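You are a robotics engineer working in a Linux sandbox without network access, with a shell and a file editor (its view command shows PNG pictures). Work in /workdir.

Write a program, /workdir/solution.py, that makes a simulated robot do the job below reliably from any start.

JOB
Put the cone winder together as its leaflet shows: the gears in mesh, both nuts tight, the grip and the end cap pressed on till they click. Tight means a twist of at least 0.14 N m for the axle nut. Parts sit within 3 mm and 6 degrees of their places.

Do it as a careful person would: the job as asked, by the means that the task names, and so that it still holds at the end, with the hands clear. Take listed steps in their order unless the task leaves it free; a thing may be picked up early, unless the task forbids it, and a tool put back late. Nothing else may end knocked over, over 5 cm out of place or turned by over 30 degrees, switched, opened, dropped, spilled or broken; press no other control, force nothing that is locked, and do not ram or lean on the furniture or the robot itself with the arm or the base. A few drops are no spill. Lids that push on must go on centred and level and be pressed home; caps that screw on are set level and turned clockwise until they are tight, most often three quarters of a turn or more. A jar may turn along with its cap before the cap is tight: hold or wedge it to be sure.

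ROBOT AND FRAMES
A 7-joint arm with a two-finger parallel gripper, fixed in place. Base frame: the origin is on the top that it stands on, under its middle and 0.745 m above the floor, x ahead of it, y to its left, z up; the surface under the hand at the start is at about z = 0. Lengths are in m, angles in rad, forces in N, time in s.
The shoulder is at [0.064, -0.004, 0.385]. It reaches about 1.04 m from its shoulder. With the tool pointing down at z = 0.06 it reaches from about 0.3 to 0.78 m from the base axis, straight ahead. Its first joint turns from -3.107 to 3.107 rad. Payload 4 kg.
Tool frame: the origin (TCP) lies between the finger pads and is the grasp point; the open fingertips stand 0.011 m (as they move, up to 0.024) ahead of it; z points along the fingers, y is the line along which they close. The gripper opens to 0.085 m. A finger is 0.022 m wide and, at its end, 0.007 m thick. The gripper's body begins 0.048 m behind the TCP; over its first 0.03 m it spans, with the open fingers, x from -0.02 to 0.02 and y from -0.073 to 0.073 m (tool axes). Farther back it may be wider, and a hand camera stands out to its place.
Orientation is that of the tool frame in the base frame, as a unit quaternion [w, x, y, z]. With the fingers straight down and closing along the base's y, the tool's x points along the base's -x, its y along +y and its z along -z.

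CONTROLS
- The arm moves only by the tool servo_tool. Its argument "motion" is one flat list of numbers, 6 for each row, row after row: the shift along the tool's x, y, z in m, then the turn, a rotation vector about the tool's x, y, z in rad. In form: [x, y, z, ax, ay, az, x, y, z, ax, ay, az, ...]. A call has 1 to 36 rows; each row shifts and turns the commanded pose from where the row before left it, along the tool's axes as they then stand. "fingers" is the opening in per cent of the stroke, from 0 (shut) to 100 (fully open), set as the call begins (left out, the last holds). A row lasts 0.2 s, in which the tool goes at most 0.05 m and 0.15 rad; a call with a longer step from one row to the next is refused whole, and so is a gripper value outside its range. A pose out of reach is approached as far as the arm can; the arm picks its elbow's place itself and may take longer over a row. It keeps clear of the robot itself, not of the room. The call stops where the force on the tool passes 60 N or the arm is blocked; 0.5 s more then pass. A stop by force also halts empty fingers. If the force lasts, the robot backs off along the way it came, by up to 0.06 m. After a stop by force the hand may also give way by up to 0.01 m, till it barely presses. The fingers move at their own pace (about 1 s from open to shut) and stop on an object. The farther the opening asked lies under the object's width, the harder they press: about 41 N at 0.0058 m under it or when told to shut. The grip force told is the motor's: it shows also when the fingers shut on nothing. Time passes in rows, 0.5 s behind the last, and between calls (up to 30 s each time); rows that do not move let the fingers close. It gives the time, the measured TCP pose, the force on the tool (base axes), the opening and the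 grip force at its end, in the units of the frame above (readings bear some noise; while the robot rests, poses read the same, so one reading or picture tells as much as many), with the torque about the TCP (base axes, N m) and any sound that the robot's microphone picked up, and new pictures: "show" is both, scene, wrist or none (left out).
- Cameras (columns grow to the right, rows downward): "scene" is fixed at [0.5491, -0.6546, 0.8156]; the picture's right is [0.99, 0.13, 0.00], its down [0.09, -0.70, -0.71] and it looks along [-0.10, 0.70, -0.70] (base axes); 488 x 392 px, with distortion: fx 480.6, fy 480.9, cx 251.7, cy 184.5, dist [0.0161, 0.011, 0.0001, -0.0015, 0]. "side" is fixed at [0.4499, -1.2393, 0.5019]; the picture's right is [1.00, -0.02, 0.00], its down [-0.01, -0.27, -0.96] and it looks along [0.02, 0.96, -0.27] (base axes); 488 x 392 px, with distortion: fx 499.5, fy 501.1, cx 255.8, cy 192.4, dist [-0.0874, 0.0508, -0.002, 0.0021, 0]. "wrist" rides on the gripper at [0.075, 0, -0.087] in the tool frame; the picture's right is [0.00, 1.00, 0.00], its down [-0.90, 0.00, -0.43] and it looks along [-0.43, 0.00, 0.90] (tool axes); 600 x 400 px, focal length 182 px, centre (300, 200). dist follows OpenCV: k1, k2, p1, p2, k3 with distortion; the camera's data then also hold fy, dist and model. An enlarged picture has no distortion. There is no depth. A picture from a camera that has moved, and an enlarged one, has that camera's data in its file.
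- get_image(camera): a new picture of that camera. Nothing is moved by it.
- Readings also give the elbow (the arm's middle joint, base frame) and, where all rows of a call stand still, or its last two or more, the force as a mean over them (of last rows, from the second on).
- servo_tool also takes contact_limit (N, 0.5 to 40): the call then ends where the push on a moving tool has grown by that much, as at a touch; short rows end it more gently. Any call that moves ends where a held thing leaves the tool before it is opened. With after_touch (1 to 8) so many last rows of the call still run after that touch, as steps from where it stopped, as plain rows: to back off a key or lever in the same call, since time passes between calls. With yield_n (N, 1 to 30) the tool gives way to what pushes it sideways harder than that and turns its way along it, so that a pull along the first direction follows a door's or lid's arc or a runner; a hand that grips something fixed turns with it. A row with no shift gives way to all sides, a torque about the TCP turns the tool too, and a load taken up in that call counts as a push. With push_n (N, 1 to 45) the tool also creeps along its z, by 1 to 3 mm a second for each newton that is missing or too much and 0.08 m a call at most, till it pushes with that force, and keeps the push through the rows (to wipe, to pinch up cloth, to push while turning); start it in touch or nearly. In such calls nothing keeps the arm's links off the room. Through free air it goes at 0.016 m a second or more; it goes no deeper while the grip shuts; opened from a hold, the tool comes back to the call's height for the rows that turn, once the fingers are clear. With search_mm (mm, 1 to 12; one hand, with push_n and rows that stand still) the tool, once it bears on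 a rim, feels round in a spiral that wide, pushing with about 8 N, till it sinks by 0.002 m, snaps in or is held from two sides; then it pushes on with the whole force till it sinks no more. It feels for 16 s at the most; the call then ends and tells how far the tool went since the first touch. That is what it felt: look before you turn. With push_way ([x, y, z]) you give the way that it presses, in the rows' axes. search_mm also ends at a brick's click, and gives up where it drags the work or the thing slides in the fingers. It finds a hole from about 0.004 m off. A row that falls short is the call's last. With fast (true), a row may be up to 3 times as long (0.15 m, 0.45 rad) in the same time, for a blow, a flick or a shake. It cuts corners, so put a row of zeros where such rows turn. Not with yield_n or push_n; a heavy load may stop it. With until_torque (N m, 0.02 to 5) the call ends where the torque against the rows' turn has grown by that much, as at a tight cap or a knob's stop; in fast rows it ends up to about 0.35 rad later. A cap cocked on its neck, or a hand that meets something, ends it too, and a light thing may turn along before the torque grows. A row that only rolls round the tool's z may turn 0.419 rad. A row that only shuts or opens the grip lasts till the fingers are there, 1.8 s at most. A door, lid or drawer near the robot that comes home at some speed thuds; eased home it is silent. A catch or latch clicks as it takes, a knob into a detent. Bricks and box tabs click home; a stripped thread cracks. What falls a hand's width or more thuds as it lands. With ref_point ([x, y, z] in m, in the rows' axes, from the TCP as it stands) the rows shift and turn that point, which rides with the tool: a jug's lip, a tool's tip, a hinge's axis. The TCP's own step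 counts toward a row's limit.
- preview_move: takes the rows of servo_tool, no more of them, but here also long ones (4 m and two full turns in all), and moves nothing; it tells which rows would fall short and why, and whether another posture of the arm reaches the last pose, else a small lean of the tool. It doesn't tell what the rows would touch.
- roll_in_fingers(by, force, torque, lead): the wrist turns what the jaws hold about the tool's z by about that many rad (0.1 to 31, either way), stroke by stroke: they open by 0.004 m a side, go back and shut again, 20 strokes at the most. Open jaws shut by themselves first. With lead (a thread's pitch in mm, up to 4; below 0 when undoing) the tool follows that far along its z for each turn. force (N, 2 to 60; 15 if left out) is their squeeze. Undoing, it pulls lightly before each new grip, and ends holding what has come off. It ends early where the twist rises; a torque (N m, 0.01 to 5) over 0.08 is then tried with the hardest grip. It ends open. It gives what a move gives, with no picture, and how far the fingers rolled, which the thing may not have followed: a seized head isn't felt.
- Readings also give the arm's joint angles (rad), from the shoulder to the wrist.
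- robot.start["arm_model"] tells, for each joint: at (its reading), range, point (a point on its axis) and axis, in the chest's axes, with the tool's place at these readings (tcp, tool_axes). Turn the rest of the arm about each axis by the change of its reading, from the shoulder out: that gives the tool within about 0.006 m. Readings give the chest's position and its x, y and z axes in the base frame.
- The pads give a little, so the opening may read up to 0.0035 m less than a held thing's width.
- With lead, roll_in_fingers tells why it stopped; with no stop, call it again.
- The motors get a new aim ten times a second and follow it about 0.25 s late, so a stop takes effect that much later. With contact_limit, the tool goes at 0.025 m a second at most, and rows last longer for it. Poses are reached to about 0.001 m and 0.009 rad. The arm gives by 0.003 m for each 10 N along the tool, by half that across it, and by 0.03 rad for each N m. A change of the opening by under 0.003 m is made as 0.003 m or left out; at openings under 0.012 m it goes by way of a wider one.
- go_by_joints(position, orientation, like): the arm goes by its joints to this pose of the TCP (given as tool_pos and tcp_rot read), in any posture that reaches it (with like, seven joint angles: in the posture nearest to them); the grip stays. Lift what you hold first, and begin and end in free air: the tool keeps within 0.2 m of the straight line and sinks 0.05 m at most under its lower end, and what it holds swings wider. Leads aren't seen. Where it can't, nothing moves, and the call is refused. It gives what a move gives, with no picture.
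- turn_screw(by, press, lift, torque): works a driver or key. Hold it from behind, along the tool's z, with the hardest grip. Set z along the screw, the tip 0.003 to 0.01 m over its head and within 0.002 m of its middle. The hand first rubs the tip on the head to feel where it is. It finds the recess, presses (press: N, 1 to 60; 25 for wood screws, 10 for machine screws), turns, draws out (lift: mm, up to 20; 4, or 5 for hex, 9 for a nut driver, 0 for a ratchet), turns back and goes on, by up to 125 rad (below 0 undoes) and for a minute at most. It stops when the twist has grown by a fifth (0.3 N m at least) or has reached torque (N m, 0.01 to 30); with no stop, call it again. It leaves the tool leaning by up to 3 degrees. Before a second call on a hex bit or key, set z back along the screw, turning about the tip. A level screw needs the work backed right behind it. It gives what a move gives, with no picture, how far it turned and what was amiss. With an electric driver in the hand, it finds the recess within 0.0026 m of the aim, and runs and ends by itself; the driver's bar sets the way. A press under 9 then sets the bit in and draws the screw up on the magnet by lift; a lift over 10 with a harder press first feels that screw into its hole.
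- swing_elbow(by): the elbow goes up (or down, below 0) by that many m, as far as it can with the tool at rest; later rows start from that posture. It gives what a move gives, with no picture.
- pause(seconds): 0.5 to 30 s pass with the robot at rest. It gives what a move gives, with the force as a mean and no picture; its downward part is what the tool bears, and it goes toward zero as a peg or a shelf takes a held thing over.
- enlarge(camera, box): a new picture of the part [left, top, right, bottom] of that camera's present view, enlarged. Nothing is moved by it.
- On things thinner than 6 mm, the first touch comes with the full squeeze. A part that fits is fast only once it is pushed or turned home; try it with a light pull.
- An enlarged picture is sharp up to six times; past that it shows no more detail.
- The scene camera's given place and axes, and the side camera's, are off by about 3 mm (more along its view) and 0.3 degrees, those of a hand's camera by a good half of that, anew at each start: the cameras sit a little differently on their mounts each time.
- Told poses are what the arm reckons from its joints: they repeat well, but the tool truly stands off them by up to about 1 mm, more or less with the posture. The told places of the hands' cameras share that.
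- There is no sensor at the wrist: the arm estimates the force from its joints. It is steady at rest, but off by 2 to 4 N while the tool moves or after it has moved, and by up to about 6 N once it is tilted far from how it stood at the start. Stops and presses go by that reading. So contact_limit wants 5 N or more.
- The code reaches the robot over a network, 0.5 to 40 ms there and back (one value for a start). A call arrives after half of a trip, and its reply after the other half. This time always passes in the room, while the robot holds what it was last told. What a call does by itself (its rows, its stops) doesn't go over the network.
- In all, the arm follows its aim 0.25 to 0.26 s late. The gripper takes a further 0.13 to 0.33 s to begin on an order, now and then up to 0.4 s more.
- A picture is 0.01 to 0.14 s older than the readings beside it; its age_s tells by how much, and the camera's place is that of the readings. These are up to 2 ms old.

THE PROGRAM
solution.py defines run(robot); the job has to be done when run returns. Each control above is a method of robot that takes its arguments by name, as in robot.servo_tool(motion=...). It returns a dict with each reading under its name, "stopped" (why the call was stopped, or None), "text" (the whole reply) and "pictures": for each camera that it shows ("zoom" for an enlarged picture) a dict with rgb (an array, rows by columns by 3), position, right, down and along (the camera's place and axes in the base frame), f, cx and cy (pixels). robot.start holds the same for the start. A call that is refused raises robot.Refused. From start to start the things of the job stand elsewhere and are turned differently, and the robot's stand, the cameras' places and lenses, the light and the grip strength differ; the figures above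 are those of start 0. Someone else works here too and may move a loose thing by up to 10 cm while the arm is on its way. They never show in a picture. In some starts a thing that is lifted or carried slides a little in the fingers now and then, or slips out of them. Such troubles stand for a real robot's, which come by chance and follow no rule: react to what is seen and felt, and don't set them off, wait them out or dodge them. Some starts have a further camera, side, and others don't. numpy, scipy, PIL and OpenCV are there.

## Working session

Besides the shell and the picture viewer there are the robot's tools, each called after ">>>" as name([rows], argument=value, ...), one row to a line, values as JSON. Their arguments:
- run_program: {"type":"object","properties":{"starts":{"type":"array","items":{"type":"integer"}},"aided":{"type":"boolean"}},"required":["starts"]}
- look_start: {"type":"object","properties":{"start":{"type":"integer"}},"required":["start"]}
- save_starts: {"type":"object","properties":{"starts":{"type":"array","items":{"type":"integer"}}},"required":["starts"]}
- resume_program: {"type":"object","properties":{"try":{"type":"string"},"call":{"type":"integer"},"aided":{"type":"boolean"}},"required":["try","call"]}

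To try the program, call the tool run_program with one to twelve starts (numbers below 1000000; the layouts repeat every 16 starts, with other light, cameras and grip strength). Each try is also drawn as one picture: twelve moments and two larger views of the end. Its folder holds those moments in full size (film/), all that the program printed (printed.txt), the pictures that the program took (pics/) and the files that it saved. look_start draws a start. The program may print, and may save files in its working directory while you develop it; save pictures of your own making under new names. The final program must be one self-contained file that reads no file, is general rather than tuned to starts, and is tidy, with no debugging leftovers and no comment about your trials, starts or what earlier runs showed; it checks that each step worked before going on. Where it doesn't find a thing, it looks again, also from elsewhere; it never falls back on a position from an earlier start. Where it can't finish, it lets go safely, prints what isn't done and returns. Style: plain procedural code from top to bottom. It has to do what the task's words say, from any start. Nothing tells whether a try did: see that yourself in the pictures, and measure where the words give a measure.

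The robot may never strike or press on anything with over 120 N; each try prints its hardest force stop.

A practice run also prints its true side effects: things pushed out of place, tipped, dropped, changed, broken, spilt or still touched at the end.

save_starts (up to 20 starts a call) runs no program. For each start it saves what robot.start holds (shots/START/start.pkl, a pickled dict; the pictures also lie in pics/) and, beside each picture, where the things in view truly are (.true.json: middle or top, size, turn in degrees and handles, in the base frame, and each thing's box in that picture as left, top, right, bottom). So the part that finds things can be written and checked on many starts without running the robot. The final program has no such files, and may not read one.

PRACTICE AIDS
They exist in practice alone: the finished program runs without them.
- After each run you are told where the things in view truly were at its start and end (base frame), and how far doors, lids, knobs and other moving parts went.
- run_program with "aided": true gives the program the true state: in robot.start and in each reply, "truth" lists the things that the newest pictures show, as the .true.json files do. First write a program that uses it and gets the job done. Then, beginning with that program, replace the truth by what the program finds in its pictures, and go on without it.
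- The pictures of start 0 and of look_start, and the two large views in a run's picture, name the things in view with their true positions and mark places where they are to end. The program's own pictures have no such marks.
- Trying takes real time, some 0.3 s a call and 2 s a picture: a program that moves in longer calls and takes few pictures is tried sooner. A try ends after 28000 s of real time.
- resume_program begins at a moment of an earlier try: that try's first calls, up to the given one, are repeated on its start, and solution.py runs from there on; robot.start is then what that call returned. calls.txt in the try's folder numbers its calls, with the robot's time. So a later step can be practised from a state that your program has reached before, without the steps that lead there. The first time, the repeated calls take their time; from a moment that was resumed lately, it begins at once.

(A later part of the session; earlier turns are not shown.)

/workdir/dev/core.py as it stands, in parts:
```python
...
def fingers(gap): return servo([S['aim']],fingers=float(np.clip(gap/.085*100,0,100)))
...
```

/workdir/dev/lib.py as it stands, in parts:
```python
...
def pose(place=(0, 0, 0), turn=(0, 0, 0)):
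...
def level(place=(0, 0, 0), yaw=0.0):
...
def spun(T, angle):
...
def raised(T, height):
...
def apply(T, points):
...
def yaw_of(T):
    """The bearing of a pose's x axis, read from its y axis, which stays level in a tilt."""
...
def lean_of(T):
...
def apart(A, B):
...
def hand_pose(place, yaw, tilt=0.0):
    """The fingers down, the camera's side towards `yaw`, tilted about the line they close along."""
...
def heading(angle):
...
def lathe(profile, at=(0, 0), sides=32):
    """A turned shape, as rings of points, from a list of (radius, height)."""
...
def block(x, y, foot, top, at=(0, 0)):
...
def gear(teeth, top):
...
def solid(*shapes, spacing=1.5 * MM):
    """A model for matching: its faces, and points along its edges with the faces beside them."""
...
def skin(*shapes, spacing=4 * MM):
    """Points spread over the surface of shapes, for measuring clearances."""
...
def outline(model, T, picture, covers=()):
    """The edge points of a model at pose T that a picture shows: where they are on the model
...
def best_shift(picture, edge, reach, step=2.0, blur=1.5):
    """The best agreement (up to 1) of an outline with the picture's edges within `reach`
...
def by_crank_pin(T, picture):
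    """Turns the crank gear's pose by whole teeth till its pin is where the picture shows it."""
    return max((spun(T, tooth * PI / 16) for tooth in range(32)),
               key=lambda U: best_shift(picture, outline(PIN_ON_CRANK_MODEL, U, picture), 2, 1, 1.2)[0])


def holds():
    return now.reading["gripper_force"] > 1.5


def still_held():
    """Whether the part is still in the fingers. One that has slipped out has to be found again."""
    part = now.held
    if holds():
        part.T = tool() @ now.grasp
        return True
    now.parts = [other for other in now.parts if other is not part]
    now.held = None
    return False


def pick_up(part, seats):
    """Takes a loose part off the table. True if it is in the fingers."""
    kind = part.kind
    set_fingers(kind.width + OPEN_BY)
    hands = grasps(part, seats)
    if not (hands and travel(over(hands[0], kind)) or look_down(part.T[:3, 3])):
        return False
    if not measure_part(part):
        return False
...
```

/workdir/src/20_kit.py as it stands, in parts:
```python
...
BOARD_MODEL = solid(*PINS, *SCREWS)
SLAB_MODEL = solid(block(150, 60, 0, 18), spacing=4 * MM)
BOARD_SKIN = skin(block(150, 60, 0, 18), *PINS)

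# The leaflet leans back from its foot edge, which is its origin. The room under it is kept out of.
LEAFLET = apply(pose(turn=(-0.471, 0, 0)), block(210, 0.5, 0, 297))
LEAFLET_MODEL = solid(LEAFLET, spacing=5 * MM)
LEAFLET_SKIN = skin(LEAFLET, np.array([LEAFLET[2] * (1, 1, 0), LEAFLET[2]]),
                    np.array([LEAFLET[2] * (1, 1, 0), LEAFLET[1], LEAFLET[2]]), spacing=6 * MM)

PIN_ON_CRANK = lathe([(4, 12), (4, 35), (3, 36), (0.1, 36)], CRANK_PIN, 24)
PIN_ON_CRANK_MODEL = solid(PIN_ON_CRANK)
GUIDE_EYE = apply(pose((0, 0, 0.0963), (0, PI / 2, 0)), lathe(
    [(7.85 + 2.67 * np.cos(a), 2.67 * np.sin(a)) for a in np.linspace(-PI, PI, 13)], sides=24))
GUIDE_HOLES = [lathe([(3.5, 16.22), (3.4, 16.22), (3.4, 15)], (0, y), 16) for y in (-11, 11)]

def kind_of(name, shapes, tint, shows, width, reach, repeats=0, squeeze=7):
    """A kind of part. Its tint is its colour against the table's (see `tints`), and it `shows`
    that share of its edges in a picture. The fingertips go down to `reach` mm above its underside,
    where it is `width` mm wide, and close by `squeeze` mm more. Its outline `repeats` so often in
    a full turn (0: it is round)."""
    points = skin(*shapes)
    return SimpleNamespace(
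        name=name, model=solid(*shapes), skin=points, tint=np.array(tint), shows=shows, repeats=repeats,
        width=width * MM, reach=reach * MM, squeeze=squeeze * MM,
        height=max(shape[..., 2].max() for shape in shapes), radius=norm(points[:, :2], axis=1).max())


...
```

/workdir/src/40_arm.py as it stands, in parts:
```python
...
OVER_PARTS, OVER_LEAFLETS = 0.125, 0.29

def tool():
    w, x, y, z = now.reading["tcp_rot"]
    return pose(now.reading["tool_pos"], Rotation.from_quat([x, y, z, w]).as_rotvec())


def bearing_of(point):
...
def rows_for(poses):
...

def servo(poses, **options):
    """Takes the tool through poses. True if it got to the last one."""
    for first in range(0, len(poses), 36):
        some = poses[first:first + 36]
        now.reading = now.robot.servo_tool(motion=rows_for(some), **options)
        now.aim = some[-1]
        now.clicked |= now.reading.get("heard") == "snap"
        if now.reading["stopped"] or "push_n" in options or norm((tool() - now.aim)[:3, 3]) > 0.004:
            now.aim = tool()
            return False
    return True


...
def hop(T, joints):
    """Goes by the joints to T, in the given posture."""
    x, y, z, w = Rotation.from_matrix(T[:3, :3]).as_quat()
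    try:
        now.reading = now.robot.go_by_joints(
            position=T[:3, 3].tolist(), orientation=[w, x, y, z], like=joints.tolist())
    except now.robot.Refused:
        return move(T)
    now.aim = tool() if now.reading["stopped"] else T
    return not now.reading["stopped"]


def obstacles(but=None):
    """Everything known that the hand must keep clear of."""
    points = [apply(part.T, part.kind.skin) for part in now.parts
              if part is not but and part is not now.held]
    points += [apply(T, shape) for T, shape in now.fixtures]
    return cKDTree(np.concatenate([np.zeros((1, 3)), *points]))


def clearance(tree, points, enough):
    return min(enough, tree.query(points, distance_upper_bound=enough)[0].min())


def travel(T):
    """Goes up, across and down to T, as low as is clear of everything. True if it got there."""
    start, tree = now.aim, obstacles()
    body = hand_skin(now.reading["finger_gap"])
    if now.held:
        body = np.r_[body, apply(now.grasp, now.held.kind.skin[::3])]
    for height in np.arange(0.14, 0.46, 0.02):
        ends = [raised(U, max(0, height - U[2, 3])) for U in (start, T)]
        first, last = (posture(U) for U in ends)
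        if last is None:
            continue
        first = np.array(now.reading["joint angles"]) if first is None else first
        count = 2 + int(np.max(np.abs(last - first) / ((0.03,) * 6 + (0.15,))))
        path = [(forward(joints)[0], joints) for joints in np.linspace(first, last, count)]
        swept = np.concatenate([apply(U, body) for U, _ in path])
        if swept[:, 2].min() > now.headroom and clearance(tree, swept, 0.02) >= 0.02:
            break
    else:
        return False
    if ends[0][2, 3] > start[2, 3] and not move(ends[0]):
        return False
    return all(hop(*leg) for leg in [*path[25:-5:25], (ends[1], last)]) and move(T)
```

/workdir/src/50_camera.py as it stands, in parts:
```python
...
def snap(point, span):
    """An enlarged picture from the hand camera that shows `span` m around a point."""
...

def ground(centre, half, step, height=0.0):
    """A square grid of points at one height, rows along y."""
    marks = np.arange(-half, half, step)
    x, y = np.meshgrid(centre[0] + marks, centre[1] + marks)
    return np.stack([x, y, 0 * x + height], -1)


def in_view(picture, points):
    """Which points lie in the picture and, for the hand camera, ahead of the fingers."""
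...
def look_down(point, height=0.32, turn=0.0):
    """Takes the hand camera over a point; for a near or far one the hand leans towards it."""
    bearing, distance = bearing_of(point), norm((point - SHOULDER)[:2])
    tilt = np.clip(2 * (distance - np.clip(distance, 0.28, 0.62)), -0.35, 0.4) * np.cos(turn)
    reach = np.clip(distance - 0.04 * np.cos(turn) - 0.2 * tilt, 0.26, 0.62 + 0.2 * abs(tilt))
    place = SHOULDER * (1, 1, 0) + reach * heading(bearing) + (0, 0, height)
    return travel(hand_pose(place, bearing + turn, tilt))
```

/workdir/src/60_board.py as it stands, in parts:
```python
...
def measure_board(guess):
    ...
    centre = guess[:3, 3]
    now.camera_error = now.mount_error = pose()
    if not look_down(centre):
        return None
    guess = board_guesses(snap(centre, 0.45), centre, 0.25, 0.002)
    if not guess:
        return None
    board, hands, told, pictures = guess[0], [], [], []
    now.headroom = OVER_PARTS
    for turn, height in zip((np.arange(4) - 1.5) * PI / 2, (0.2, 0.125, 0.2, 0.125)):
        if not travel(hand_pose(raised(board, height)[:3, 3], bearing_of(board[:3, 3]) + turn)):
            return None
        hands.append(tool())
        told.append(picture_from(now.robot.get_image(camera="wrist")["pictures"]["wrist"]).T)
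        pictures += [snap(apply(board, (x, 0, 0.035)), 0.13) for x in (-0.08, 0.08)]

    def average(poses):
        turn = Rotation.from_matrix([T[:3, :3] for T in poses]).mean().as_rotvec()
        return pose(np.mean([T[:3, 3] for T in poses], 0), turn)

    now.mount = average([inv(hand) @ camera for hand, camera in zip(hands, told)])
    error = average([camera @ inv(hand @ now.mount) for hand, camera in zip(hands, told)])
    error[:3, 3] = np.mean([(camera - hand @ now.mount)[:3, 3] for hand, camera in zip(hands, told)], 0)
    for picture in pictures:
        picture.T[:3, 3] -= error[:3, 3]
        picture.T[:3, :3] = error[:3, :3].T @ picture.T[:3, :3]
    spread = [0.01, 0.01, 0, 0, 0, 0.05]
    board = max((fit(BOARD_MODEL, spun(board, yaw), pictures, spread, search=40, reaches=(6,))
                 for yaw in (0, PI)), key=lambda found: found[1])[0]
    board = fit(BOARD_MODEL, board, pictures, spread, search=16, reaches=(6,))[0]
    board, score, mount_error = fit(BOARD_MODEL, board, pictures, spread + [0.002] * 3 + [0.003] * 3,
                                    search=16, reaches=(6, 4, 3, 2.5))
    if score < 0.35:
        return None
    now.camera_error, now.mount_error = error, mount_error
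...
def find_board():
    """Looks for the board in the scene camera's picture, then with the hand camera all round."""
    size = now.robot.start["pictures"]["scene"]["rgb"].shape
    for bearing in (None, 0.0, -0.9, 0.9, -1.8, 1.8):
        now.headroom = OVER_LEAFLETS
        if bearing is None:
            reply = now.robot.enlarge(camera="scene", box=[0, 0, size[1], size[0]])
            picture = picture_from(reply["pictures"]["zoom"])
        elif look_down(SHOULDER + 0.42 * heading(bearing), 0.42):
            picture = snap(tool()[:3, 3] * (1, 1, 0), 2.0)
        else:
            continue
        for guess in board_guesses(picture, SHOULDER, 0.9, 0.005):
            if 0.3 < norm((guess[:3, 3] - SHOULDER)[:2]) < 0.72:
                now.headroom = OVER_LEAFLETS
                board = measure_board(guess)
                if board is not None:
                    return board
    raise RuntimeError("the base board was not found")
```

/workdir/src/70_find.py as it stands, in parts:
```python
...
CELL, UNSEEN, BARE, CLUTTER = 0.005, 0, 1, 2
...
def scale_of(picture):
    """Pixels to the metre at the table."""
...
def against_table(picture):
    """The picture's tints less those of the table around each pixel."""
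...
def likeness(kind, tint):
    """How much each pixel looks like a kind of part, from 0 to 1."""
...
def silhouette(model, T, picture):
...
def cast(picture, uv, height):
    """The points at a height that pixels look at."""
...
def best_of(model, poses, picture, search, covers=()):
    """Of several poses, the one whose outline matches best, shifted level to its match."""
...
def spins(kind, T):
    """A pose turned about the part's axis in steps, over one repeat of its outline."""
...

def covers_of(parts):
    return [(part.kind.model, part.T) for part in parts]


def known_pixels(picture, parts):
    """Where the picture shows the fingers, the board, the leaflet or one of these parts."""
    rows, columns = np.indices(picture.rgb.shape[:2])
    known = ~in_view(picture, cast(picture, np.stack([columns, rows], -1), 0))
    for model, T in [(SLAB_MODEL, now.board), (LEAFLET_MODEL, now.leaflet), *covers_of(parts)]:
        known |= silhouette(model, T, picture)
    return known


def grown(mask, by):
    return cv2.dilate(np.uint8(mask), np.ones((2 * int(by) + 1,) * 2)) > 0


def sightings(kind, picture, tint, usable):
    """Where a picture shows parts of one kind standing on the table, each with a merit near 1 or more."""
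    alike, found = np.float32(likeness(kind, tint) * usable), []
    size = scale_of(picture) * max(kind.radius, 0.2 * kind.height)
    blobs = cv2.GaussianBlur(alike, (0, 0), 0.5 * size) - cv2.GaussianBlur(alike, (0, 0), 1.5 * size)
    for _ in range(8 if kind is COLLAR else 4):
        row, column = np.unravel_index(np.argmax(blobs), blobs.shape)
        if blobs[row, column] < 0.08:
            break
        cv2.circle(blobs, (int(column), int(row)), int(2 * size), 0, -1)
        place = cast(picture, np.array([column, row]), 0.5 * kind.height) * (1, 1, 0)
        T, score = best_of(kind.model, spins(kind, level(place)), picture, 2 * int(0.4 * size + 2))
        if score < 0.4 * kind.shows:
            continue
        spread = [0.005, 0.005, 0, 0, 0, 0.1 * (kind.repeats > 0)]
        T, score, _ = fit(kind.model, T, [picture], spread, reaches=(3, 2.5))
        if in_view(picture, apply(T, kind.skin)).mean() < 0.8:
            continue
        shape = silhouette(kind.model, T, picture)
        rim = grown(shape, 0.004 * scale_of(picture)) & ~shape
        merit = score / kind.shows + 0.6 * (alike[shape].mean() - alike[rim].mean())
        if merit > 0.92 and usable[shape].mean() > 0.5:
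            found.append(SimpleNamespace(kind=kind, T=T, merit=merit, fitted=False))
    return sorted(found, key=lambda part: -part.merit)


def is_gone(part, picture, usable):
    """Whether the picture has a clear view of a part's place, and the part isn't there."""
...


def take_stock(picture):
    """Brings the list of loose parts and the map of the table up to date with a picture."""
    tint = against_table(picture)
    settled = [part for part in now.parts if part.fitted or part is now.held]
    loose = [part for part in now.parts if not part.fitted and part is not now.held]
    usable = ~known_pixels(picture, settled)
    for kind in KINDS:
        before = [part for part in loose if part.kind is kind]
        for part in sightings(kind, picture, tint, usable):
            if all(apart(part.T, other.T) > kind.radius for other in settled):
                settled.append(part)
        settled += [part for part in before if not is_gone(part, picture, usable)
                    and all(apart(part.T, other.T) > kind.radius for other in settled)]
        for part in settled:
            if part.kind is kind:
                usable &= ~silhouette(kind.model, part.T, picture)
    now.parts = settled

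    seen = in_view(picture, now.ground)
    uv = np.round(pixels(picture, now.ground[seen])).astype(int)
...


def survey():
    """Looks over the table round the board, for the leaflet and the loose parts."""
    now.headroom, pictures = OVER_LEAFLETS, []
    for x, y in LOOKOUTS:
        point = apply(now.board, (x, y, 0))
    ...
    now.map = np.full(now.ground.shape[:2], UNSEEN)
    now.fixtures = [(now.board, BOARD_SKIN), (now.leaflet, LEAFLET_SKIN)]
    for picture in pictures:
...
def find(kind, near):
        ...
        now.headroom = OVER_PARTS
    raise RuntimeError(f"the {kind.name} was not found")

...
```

View /tmp/m.png

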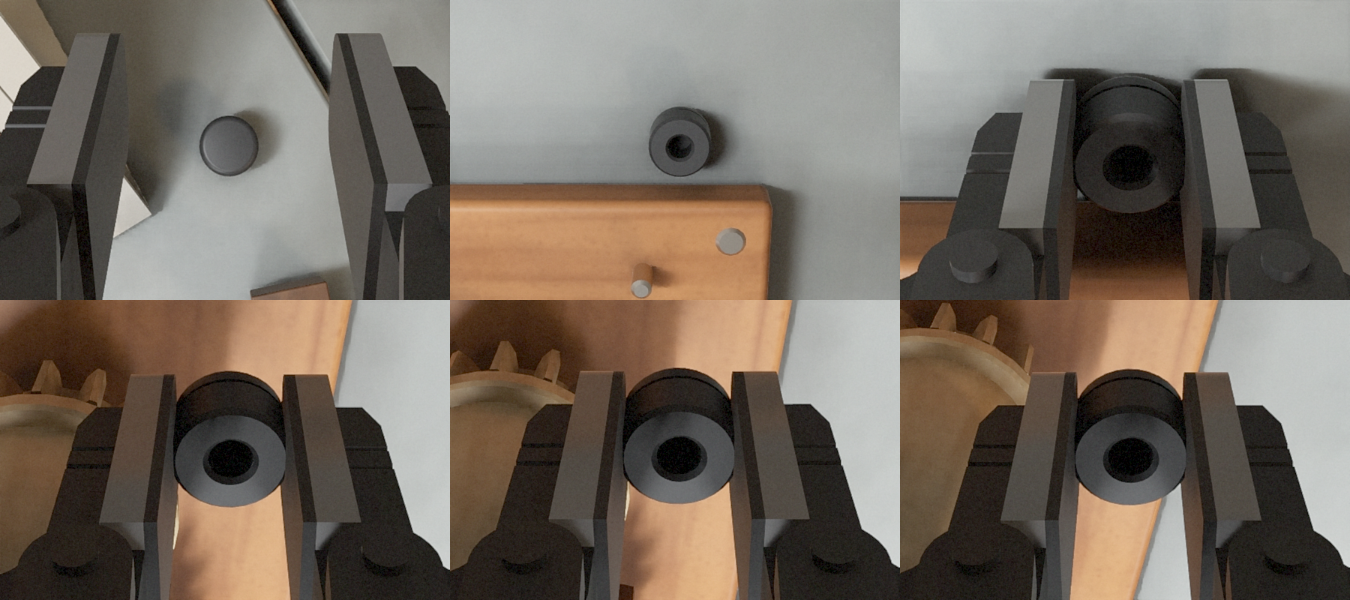

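```bash
cd /workdir; cp -r src src_v1; python3 - <<'E'
import re
def sub(f,a,b,n=1):
    s=open(f).read(); assert s.count(a)>=1,(f,a); open(f,'w').write(s.replace(a,b) if n==0 else s.replace(a,b,n))
f='src/20_kit.py'
s=open(f).read()
i=s.index('# The leaflet leans back'); j=s.index('PIN_ON_CRANK = ')
s=s[:i]+'''# The leaflet leans back from its foot edge, which is its origin.
LEAFLET_LEAN = 0.471
LEAFLET_MODEL = solid(apply(pose(turn=(-LEAFLET_LEAN, 0, 0)), block(210, 0.5, 0, 297)), spacing=5 * MM)

'''+s[j:]
s=s[:s.index('def kind_of')]+'''def kind_of(name, shapes, tint, shows, width, reach, waist, count=1, repeats=0, squeeze=7, proud=0):
    """A kind of part, of which the kit has `count`. Its tint is its colour against the table's,
    and it `shows` that share of its edges in a picture. The fingertips go down to `reach` mm above
    its underside; the pads bear at its `waist`, `width` mm apart, and close by `squeeze` mm more.
    Its outline `repeats` so often in a full turn (0: it is round). It stands `proud` of its seat
    by so many mm until it is pressed or screwed home."""
    points = skin(*shapes)
    height, radius = max(shape[..., 2].max() for shape in shapes), norm(points[:, :2], axis=1).max()
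    return SimpleNamespace(
        name=name, model=solid(*shapes), skin=points, tint=np.array(tint), shows=shows,
        width=width * MM, reach=reach * MM, waist=waist * MM, count=count, repeats=repeats,
        squeeze=squeeze * MM, proud=proud * MM, height=height, radius=radius,
        size=max(height, 2 * radius), middle=np.array([0, 0, points[:, 2].mean()]))


COLLAR = kind_of(
    "collar", [lathe([(4.25, 5), (4.25, 0), (9.2, 0), (10, 0.8), (10, 9.2), (9.2, 10), (4.25, 10), (4.25, 5)])],
    tint=(0.03, 0.01, 0.45), shows=0.82, width=20, reach=2.5, waist=5, count=3)
CRANK = kind_of(
    "crank gear", [gear(32, 12), lathe([(15, 12), (15, 24), (4.2, 24), (4.2, 12)]), PIN_ON_CRANK],
    tint=(0.1, -0.17, 0.3), shows=0.48, width=30, reach=14, waist=19, repeats=32)
IDLER = kind_of(
    "idler gear", [gear(18, 12), lathe([(12, 12), (12, 24), (4.25, 24), (4.25, 12)])],
    tint=(0.33, -0.21, -0.45), shows=0.43, width=24, reach=14, waist=12, repeats=18)
NUT = kind_of(
    "nut", [lathe([(3.2, 6), (3.2, 0), (7, 0), (7, 4.5), (11, 4.5), (11, 12.4), (10.4, 13), (3.2, 13), (3.2, 6)])],
    tint=(0.22, -0.85, -0.2), shows=0.78, width=22, reach=3.5, waist=8.5, count=2, proud=6.5)
GRIP = kind_of(
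    "grip", [lathe([(4.3, 20), (4.3, 0), (8.3, 0), (8.3, 24), (11.2, 35.5), (11.2, 38), (10.4, 44),
                    (9.2, 46.7), (6.8, 48), (0.1, 48)])],
    tint=(0.96, -0.17, -0.65), shows=0.78, width=23, reach=20, waist=37, proud=3)
SPINDLE = kind_of(
    "spindle", [gear(14, 14), lathe([(0.1, 15.6), (27.2, 15.6), (27.2, 19.2), (22.6, 19.2),
                                     (12.75, 94.7), (8.1, 99.2), (0.1, 99.2)])],
    tint=(0.17, -0.28, 0.05), shows=0.55, width=34.6, reach=60, waist=62, repeats=14)
ROLLER = kind_of(
    "roller", [lathe([(4.15, 12), (4.15, 0), (12.2, 0), (13, 0.8), (13, 7.2), (9.2, 9.5), (9.2, 14.5),
                      (13, 16.8), (13, 23.2), (12.2, 24), (4.15, 24), (4.15, 12)])],
    tint=(-0.34, 0.21, -0.3), shows=0.68, width=26, reach=3, waist=12)
CAP = kind_of(
    "end cap", [lathe([(3.5, 8), (3.5, 0), (9, 0), (9, 11), (8.55, 12.05), (7.5, 12.5), (0.1, 12.5)])],
    tint=(0.02, 0.02, -0.85), shows=0.8, width=18, reach=2.5, waist=6, proud=3)
GUIDE = kind_of(
    "yarn guide", [block(10.9, 19.8, 0, 16.2), block(6.8, 6.7, 16.2, 86.8), GUIDE_EYE, *GUIDE_HOLES],
    tint=(0.4, -0.26, -0.9), shows=0.62, width=13.6, reach=45, waist=58, repeats=2)
CONE = kind_of(
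    "cone", [lathe([(21.5, 15), (23.4, 0), (25.4, 0), (10.5, 110.3), (8.4, 110.3), (10.4, 95)])],
    tint=(-0.19, -0.33, -0.4), shows=0.7, width=29, reach=80, waist=82, squeeze=3.5)
KINDS = [CRANK, CONE, SPINDLE, IDLER, GUIDE, GRIP, ROLLER, NUT, COLLAR, CAP]  # the largest first


def part_of(kind, T, merit, on_table):
    """A part at pose T. It is `on_table` if it stands there upright."""
    return SimpleNamespace(kind=kind, T=T, merit=merit, on_table=on_table, fitted=False, width=kind.width)


def lowest(part):
    return apply(part.T, part.kind.model.points)[:, 2].min()
'''
open(f,'w').write(s)

f='src/40_arm.py'
sub(f,'''def tool():''','''class Slipped(Exception):
    """The held part has left the fingers."""


def tool():''')
sub(f,'''def servo(poses''','''def holds():
    return now.reading["gripper_force"] > 1.5


def mislay(part):
    """Forgets where a part is, and notes that it has to be looked for near there."""
    now.parts = [other for other in now.parts if other is not part]
    now.mislaid.append((part.kind, apply(part.T, part.kind.middle) * (1, 1, 0)))


def note(reading):
    """Keeps the robot's newest reading, and with it the pose of the held part."""
    now.reading = reading
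    now.clicked |= "snap" in str(reading.get("heard"))
    if now.held:
        now.held.T = tool() @ now.grasp
        if not holds():
            mislay(now.held)
            now.held, now.aim = None, tool()
            raise Slipped


def servo(poses''')
sub(f,'''        now.reading = now.robot.servo_tool(motion=rows_for(some), **options)
        now.aim = some[-1]
        now.clicked |= now.reading.get("heard") == "snap"
''','''        note(now.robot.servo_tool(motion=rows_for(some), **options))
        now.aim = some[-1]
''')
sub(f,'[:3, 3]) > 0.004:','[:3, 3]) > 0.006:')
sub(f,'''        now.reading = now.robot.go_by_joints(
            position=T[:3, 3].tolist(), orientation=[w, x, y, z], like=joints.tolist())''','''        note(now.robot.go_by_joints(position=T[:3, 3].tolist(), orientation=[w, x, y, z], like=joints.tolist()))''')
sub(f,'''    points += [apply(T, shape) for T, shape in now.fixtures]
    return cKDTree(np.concatenate([np.zeros((1, 3)), *points]))


def clearance(tree, points, enough):
    return min(enough, tree.query(points, distance_upper_bound=enough)[0].min())
''','''    return cKDTree(np.concatenate([apply(now.board, BOARD_SKIN), *points]))


def gaps(tree, points, enough):
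    """How far points are, up to `enough`, from obstacles and from the leaflet with the room under it."""
    x, y, z = np.moveaxis(apply(inv(now.leaflet), points), -1, 0)
    over_leaflet = np.max([z * np.sin(LEAFLET_LEAN) - y * np.cos(LEAFLET_LEAN), y - 0.195, z - 0.267], 0)
    leaflet = norm(np.maximum(0, [np.abs(x) - 0.21, over_leaflet]), axis=0)
    return np.minimum(tree.query(points, distance_upper_bound=enough)[0], np.minimum(leaflet, enough))


def clearance(tree, points, enough):
    return gaps(tree, points, enough).min()
''')
sub(f,'def travel(T):\n    """Goes up, across and down to T, as low as is clear of everything. True if it got there."""','def travel(T, headroom=OVER_PARTS):\n    """Goes up, across and down to T, as low as is clear of everything. True if it got there."""')
sub(f,'> now.headroom and','> headroom and')

f='src/50_camera.py'
sub(f,'''    return travel(hand_pose(place, bearing + turn, tilt))''','''    return travel(hand_pose(place, bearing + turn, tilt), OVER_LEAFLETS)''')
sub(f,'''def ground(centre''','''def close_up(part):
    kind = part.kind
    return snap(apply(part.T, kind.middle), max(2 * kind.radius, 0.6 * kind.height) + 0.028)


def ground(centre''')
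f='src/60_board.py'
sub(f,'    now.headroom = OVER_PARTS\n','')
sub(f,'        now.headroom = OVER_LEAFLETS\n        if bearing','        if bearing')
sub(f,'                now.headroom = OVER_LEAFLETS\n','')

f='src/70_find.py'
s=open(f).read()
i=s.index('def known_pixels'); j=s.index('def grown')
s=s[:i]+'''def usable_pixels(picture, covers):
    """Where a picture shows the kit's end of the table, not hidden by the fingers, the leaflet or a cover."""
    rows, columns = np.indices(picture.rgb.shape[:2])
    points = cast(picture, np.stack([columns, rows], -1), 0)
    usable = in_view(picture, points) & (np.abs(apply(inv(now.board), points)).max(-1) < 0.44)
    for model, T in [(LEAFLET_MODEL, now.leaflet), *covers]:
        usable &= ~silhouette(model, T, picture)
    return usable


'''+s[j:]
i=s.index('def sightings'); j=s.index('def is_gone')
s=s[:i]+'''def patches(alike, size, count):
    """The middles of patches of about `size` pixels' radius that stand out in a likeness, best first."""
    blobs = cv2.GaussianBlur(alike, (0, 0), 0.5 * size) - cv2.GaussianBlur(alike, (0, 0), 1.5 * size)
    found = []
    while len(found) < count and blobs.max() > 0.08:
        row, column = np.unravel_index(np.argmax(blobs), blobs.shape)
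        cv2.circle(blobs, (int(column), int(row)), int(2 * size), 0, -1)
        found.append(np.array([column, row]))
    return found


def patch_size(kind, picture):
    return scale_of(picture) * max(kind.radius, 0.2 * kind.height)


def colour_match(kind, T, picture, alike):
    """How much better the part's colour fills its silhouette than the rim round it."""
    shape = silhouette(kind.model, T, picture)
    rim = grown(shape, 0.004 * scale_of(picture)) & ~shape
    return alike[shape].mean() - alike[rim].mean() if shape.any() and rim.any() else 0.0


def sightings(kind, picture, tint, usable):
    """Where a picture shows parts of one kind standing on the table, each with a merit near 1 or more."""
    alike, size, found = np.float32(likeness(kind, tint) * usable), patch_size(kind, picture), []
    for uv in patches(alike, size, 8 if kind is COLLAR else 4):
        place = cast(picture, uv, 0.5 * kind.height) * (1, 1, 0)
        T, score = best_of(kind.model, spins(kind, level(place)), picture, 2 * int(0.4 * size + 2))
        if score < 0.4 * kind.shows:
            continue
        spread = [0.005, 0.005, 0, 0, 0, 0.1 * (kind.repeats > 0)]
        T, score, _ = fit(kind.model, T, [picture], spread, reaches=(3, 2.5))
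        if in_view(picture, apply(T, kind.skin)).mean() < 0.8:
            continue
        merit = score / kind.shows + 0.6 * colour_match(kind, T, picture, alike)
        if merit > 0.92 and usable[silhouette(kind.model, T, picture)].mean() > 0.5:
            found.append(part_of(kind, T, merit, on_table=True))
    return sorted(found, key=lambda part: -part.merit)


'''+s[j:]
i=s.index('def take_stock'); j=s.index('    seen = in_view(picture, now.ground)')
s=s[:i]+'''def take_stock(picture):
    """Brings the list of parts that stand on the table, and the map of it, up to date with a picture."""
    tint = against_table(picture)
    standing = [part for part in now.parts if part.on_table]
    now.parts = [part for part in now.parts if not part.on_table]
    usable = usable_pixels(picture, [(SLAB_MODEL, now.board), *covers_of(now.parts)])
    for kind in KINDS:
        seen = sightings(kind, picture, tint, usable)
        for part in seen + [part for part in standing if part.kind is kind]:
            if any(apart(part.T, other.T) < kind.radius for other in now.parts if other is not now.held):
                continue
            if part.merit and is_gone(part, picture, usable) and not any(part is new for new in seen):
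                mislay(part)
            else:
                now.parts.append(part)
        for part in of_kind(kind):
            usable &= ~silhouette(kind.model, part.T, picture)

'''+s[j:]
s=s.replace('if part.merit and is_gone(part, picture, usable) and not any(part is new for new in seen):','if not any(part is new for new in seen) and is_gone(part, picture, usable):')
s=s.replace('''def covers_of(parts):
    return [(part.kind.model, part.T) for part in parts]
''','''def of_kind(kind):
    return [part for part in now.parts if part.kind is kind]


def loose_parts(kind):
    return [part for part in of_kind(kind) if not part.fitted]


def covers_of(parts):
    return [(part.kind.model, part.T) for part in parts]


def near_covers(point, but=None):
    return covers_of(part for part in now.parts if part is not but and norm(part.T[:3, 3] - point) < 0.15)
''')
s=s.replace('    now.headroom, pictures = OVER_LEAFLETS, []\n','    pictures = []\n')
i=s.index('    now.fixtures = [(now.board')
s=s[:i]+'''    for picture in pictures:
        take_stock(picture)
    now.foreign = cKDTree(np.r_[now.ground[now.map == CLUTTER], [(0, 0, 0)]])
'''
open(f,'w').write(s)
E
cat > src/75_search.py <<'E'


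# ---------------------------------------------------------------- searching for moved and fallen parts

FLOORS = np.array([0, 18, 40]) * MM  # the table, the board and the face of a fitted gear
LEANS = ((0, 1), (0.25, 8), (0.5, 12), (0.85, 12), (1.65, 24), (PI, 1))  # each in so many directions


def stray_colour(kind, picture):
    """How much each pixel looks like a kind of part, where no known part is. Small parts may
    lie on the fitted crank gear."""
    known = [part for part in now.parts if not (part.fitted and part.kind is CRANK and kind.size < 0.05)]
    return np.float32(likeness(kind, against_table(picture)) * usable_pixels(picture, covers_of(known)))


def stray_patches(kind, picture):
    """Where a picture shows patches of a part's colour that do not belong to the neighbouring kits."""
    found = patches(stray_colour(kind, picture), patch_size(kind, picture), 6)
    places = [cast(picture, uv, min(kind.radius, 0.02)) for uv in found]
    return [place for place in places
            if now.foreign.query_ball_point(place * (1, 1, 0), 0.012, return_length=True) < 6]


def crossing(eyes, points):
    """The point nearest to the lines from each eye through its point."""
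    rays = [(point - eye) / norm(point - eye) for eye, point in zip(eyes, points)]
    across = [np.eye(3) - np.outer(ray, ray) for ray in rays]
    return np.linalg.lstsq(sum(across), sum(A @ eye for A, eye in zip(across, eyes)), rcond=None)[0]


def attitudes(kind, middle):
    """Poses that cover the ways in which a part may stand, lean or lie."""
    turned = [level(middle, bearing) @ pose(turn=(0, lean, 0)) @ pose(-kind.middle)
              for lean, count in LEANS for bearing in np.arange(count) * 2 * PI / count]
    return [U for T in turned for U in spins(kind, T)[::2]]


def by_crank_pin(T, picture):
    """Turns the crank gear's pose by whole teeth till its pin is where the picture shows it."""
    return max((spun(T, tooth * PI / 16) for tooth in range(32)),
               key=lambda U: best_shift(picture, outline(PIN_ON_CRANK_MODEL, U, picture), 2, 1, 1.2)[0])


def how_it_lies(kind, pictures, middle):
    """The pose of a part that two pictures show near `middle`, and its merit."""
    covers = [(BOARD_MODEL, now.board), (SLAB_MODEL, now.board), *near_covers(middle)]
    alike = [stray_colour(kind, picture) for picture in pictures]

    def rough_score(T):
        edges = [outline(kind.model, T, picture) for picture in pictures]
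        return sum(best_shift(picture, edge, 18, 3, 2.5)[0] for picture, edge in zip(pictures, edges))

    found = []
    for T in sorted(attitudes(kind, middle), key=rough_score)[-10:]:
        spread = [0.01] * 3 + [0.15, 0.15, 0.15 * (kind.repeats > 0)]
        frame = T @ pose(kind.middle)
        T, score, _ = fit(kind.model, T, pictures, spread, covers, 18, (9, 7, 5, 3), frame)
        colour = np.mean([colour_match(kind, T, *view) for view in zip(pictures, alike)])
        length = sum(outline(kind.model, T, picture, covers).weight.sum() for picture in pictures)
        merit = score / kind.shows + 0.6 * colour
        found.append((length * (merit - 0.6), merit, T))
    _, merit, T = max(found, key=lambda choice: choice[0])
    return (by_crank_pin(T, pictures[0]) if kind is CRANK else T), merit


def inspect(kind, place):
    """Looks at a patch of a part's colour from two sides. If it is such a part, it is listed."""
    pictures, points = [], []
    for turn in (-1.3, 1.3, 0, 2.4):
        if len(pictures) < 2 and look_down(place + 0.06 * heading(bearing_of(place) + turn), turn=turn):
            seen = stray_patches(kind, snap(place, kind.size + 0.14))
            point = min(seen, key=lambda point: norm(point - place), default=None)
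            if point is not None and norm(point - place) < 0.06:
                points.append(point)
                pictures.append(snap(point, 2.6 * kind.size))
    if len(pictures) < 2:
        return
    middle = crossing([picture.T[:3, 3] for picture in pictures], points)
    if not -0.02 < middle[2] < 0.15:
        return
    part = part_of(kind, *how_it_lies(kind, pictures, middle), on_table=False)
    if merit_ok(part):
        if kind in (COLLAR, ROLLER) and lean_of(part.T) > 2.4:  # alike at both ends
            part.T = part.T @ pose((0, 0, kind.height), (PI, 0, 0))
        if lean_of(part.T) < 0.08 + 0.002 / kind.size:
            part.T = level(apply(part.T, kind.middle) - kind.middle, yaw_of(part.T))
        floor = FLOORS[np.argmin(np.abs(FLOORS - lowest(part)))]
        if abs(floor - lowest(part)) < 0.004:
            part.T = raised(part.T, floor - lowest(part))
        if lean_of(part.T) > 0.7:
            around_waist = kind.skin[np.abs(kind.skin[:, 2] - kind.waist) < 0.012]
            part.width = 2 * norm(around_waist[:, :2], axis=1).max()
        part.merit += 1  # a stray part may be in the way, so it is taken before the others
        now.parts.append(part)


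def merit_ok(part):
    return part.merit > 0.85 and lowest(part) > -0.004


def search(kind, points, wanted):
    """Looks from over one point after another, until so many parts of a kind are known."""
    for point in points:
        if len(of_kind(kind)) < wanted and look_down(point):
            picture = snap(point, 0.36)
            for place in stray_patches(kind, picture)[:3]:
                if len(of_kind(kind)) < wanted:
                    inspect(kind, place)
            take_stock(picture)


def find(kind):
    """The likeliest loose part of a kind. Parts that have gone astray are first looked for round
    where they were last; if none of the kind is known, the whole table is searched."""
    for _ in range(len(now.mislaid)):
        lost, place = now.mislaid.pop()
        search(lost, [place] + [place + 0.13 * heading(a * 2 * PI / 5) for a in range(5)], lost.count)
    grid = [apply(now.board, (x, y, 0)) for y in (0, -0.17, 0.2, -0.34) for x in (-0.11, 0.11, 0.32, -0.32)]
    search(kind, grid, len(of_kind(kind)) - len(loose_parts(kind)) + 1)
    if not loose_parts(kind):
        raise RuntimeError(f"the {kind.name} was not found")
    return max(loose_parts(kind), key=lambda part: part.merit)
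E
python3 - <<'E'
import numpy as np,glob,re
for f in sorted(glob.glob('/workdir/runs/02[78]*/log.txt')):
    L=open(f).read()
    print(f.split('/')[3], re.findall(r'lower_on .* (0.0085|0.005) -> (\S+)',L), set(re.findall(r'heard: ([^|\n]*)',L)))
E
```

```text
027_start1 [('0.0085', '0.007'), ('0.0085', '0.0064'), ('0.005', '0.0009'), ('0.005', '0.0007')] {'snap'}
027_start11 [('0.0085', '0.0065'), ('0.0085', '0.006'), ('0.005', '0.0007'), ('0.005', '0.0005')] {'snap'}
027_start2 [('0.0085', '0.0063'), ('0.0085', '0.0066'), ('0.005', '0.0012'), ('0.005', '0.0003')] {'snap'}
027_start3 [('0.0085', '0.0059'), ('0.0085', '0.0053'), ('0.005', '0.0035'), ('0.005', '0.0002')] {'snap'}
027_start4 [('0.0085', '0.0061'), ('0.0085', '0.0066'), ('0.005', '0.0014'), ('0.005', '0.0005')] {'snap'}
027_start6 [('0.0085', '0.0045'), ('0.0085', '0.0036'), ('0.005', '0.0009'), ('0.005', '-0.0009')] {'snap'}
027_start7 [('0.0085', '0.007'), ('0.0085', '0.0068'), ('0.005', '0.0007'), ('0.005', '0.0005')] {'snap'}
027_start8 [('0.0085', '0.0064'), ('0.0085', '0.0062'), ('0.005', '0.0008'), ('0.005', '0.0011')] {'snap'}
028_start112 [('0.0085', '0.0067'), ('0.0085', '0.0064'), ('0.005', '0.0009'), ('0.005', '-0.0')] {'snap'}
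028_start115 [('0.0085', '0.0054'), ('0.0085', '0.0054'), ('0.005', '0.0009'), ('0.005', '0.0002')] {'snap'}
028_start116 [('0.0085', '0.0061'), ('0.0085', '0.0076'), ('0.005', '0.021'), ('0.005', 'None'), ('0.005', '0.019'), ('0.005', '0.0178'), ('0.005', '-0.0037')] {'snap'}
028_start117 [('0.0085', '0.0067'), ('0.0085', '0.0072'), ('0.005', '0.0011'), ('0.005', '0.0008')] {'thud ', 'snap'}
028_start120 [('0.0085', '0.0064'), ('0.0085', '0.0059'), ('0.005', '0.0006'), ('0.005', '0.0073'), ('0.005', '0.0069'), ('0.005', '0.0068'), ('0.005', '0.0064'), ('0.005', '0.0066'), ('0.005', '0.0068'), ('0.005', '0.0067'), ('0.005', '0.0068'), ('0.005', '0.0064')] {'thud ', 'snap'}
028_start123 [('0.0085', '0.0062'), ('0.0085', '0.0066'), ('0.005', '0.0016'), ('0.005', '0.0004')] {'thud ', 'snap'}
028_start124 [('0.0085', '0.0064')] set()
028_start125 [('0.0085', '0.0053'), ('0.0085', '0.0061'), ('0.005', '0.0012'), ('0.005', '0.0002')] {'snap'}
028_start127 [('0.0085', '0.0062'), ('0.0085', '0.0067'), ('0.005', '0.0017'), ('0.005', '0.0001')] {'snap'}
```

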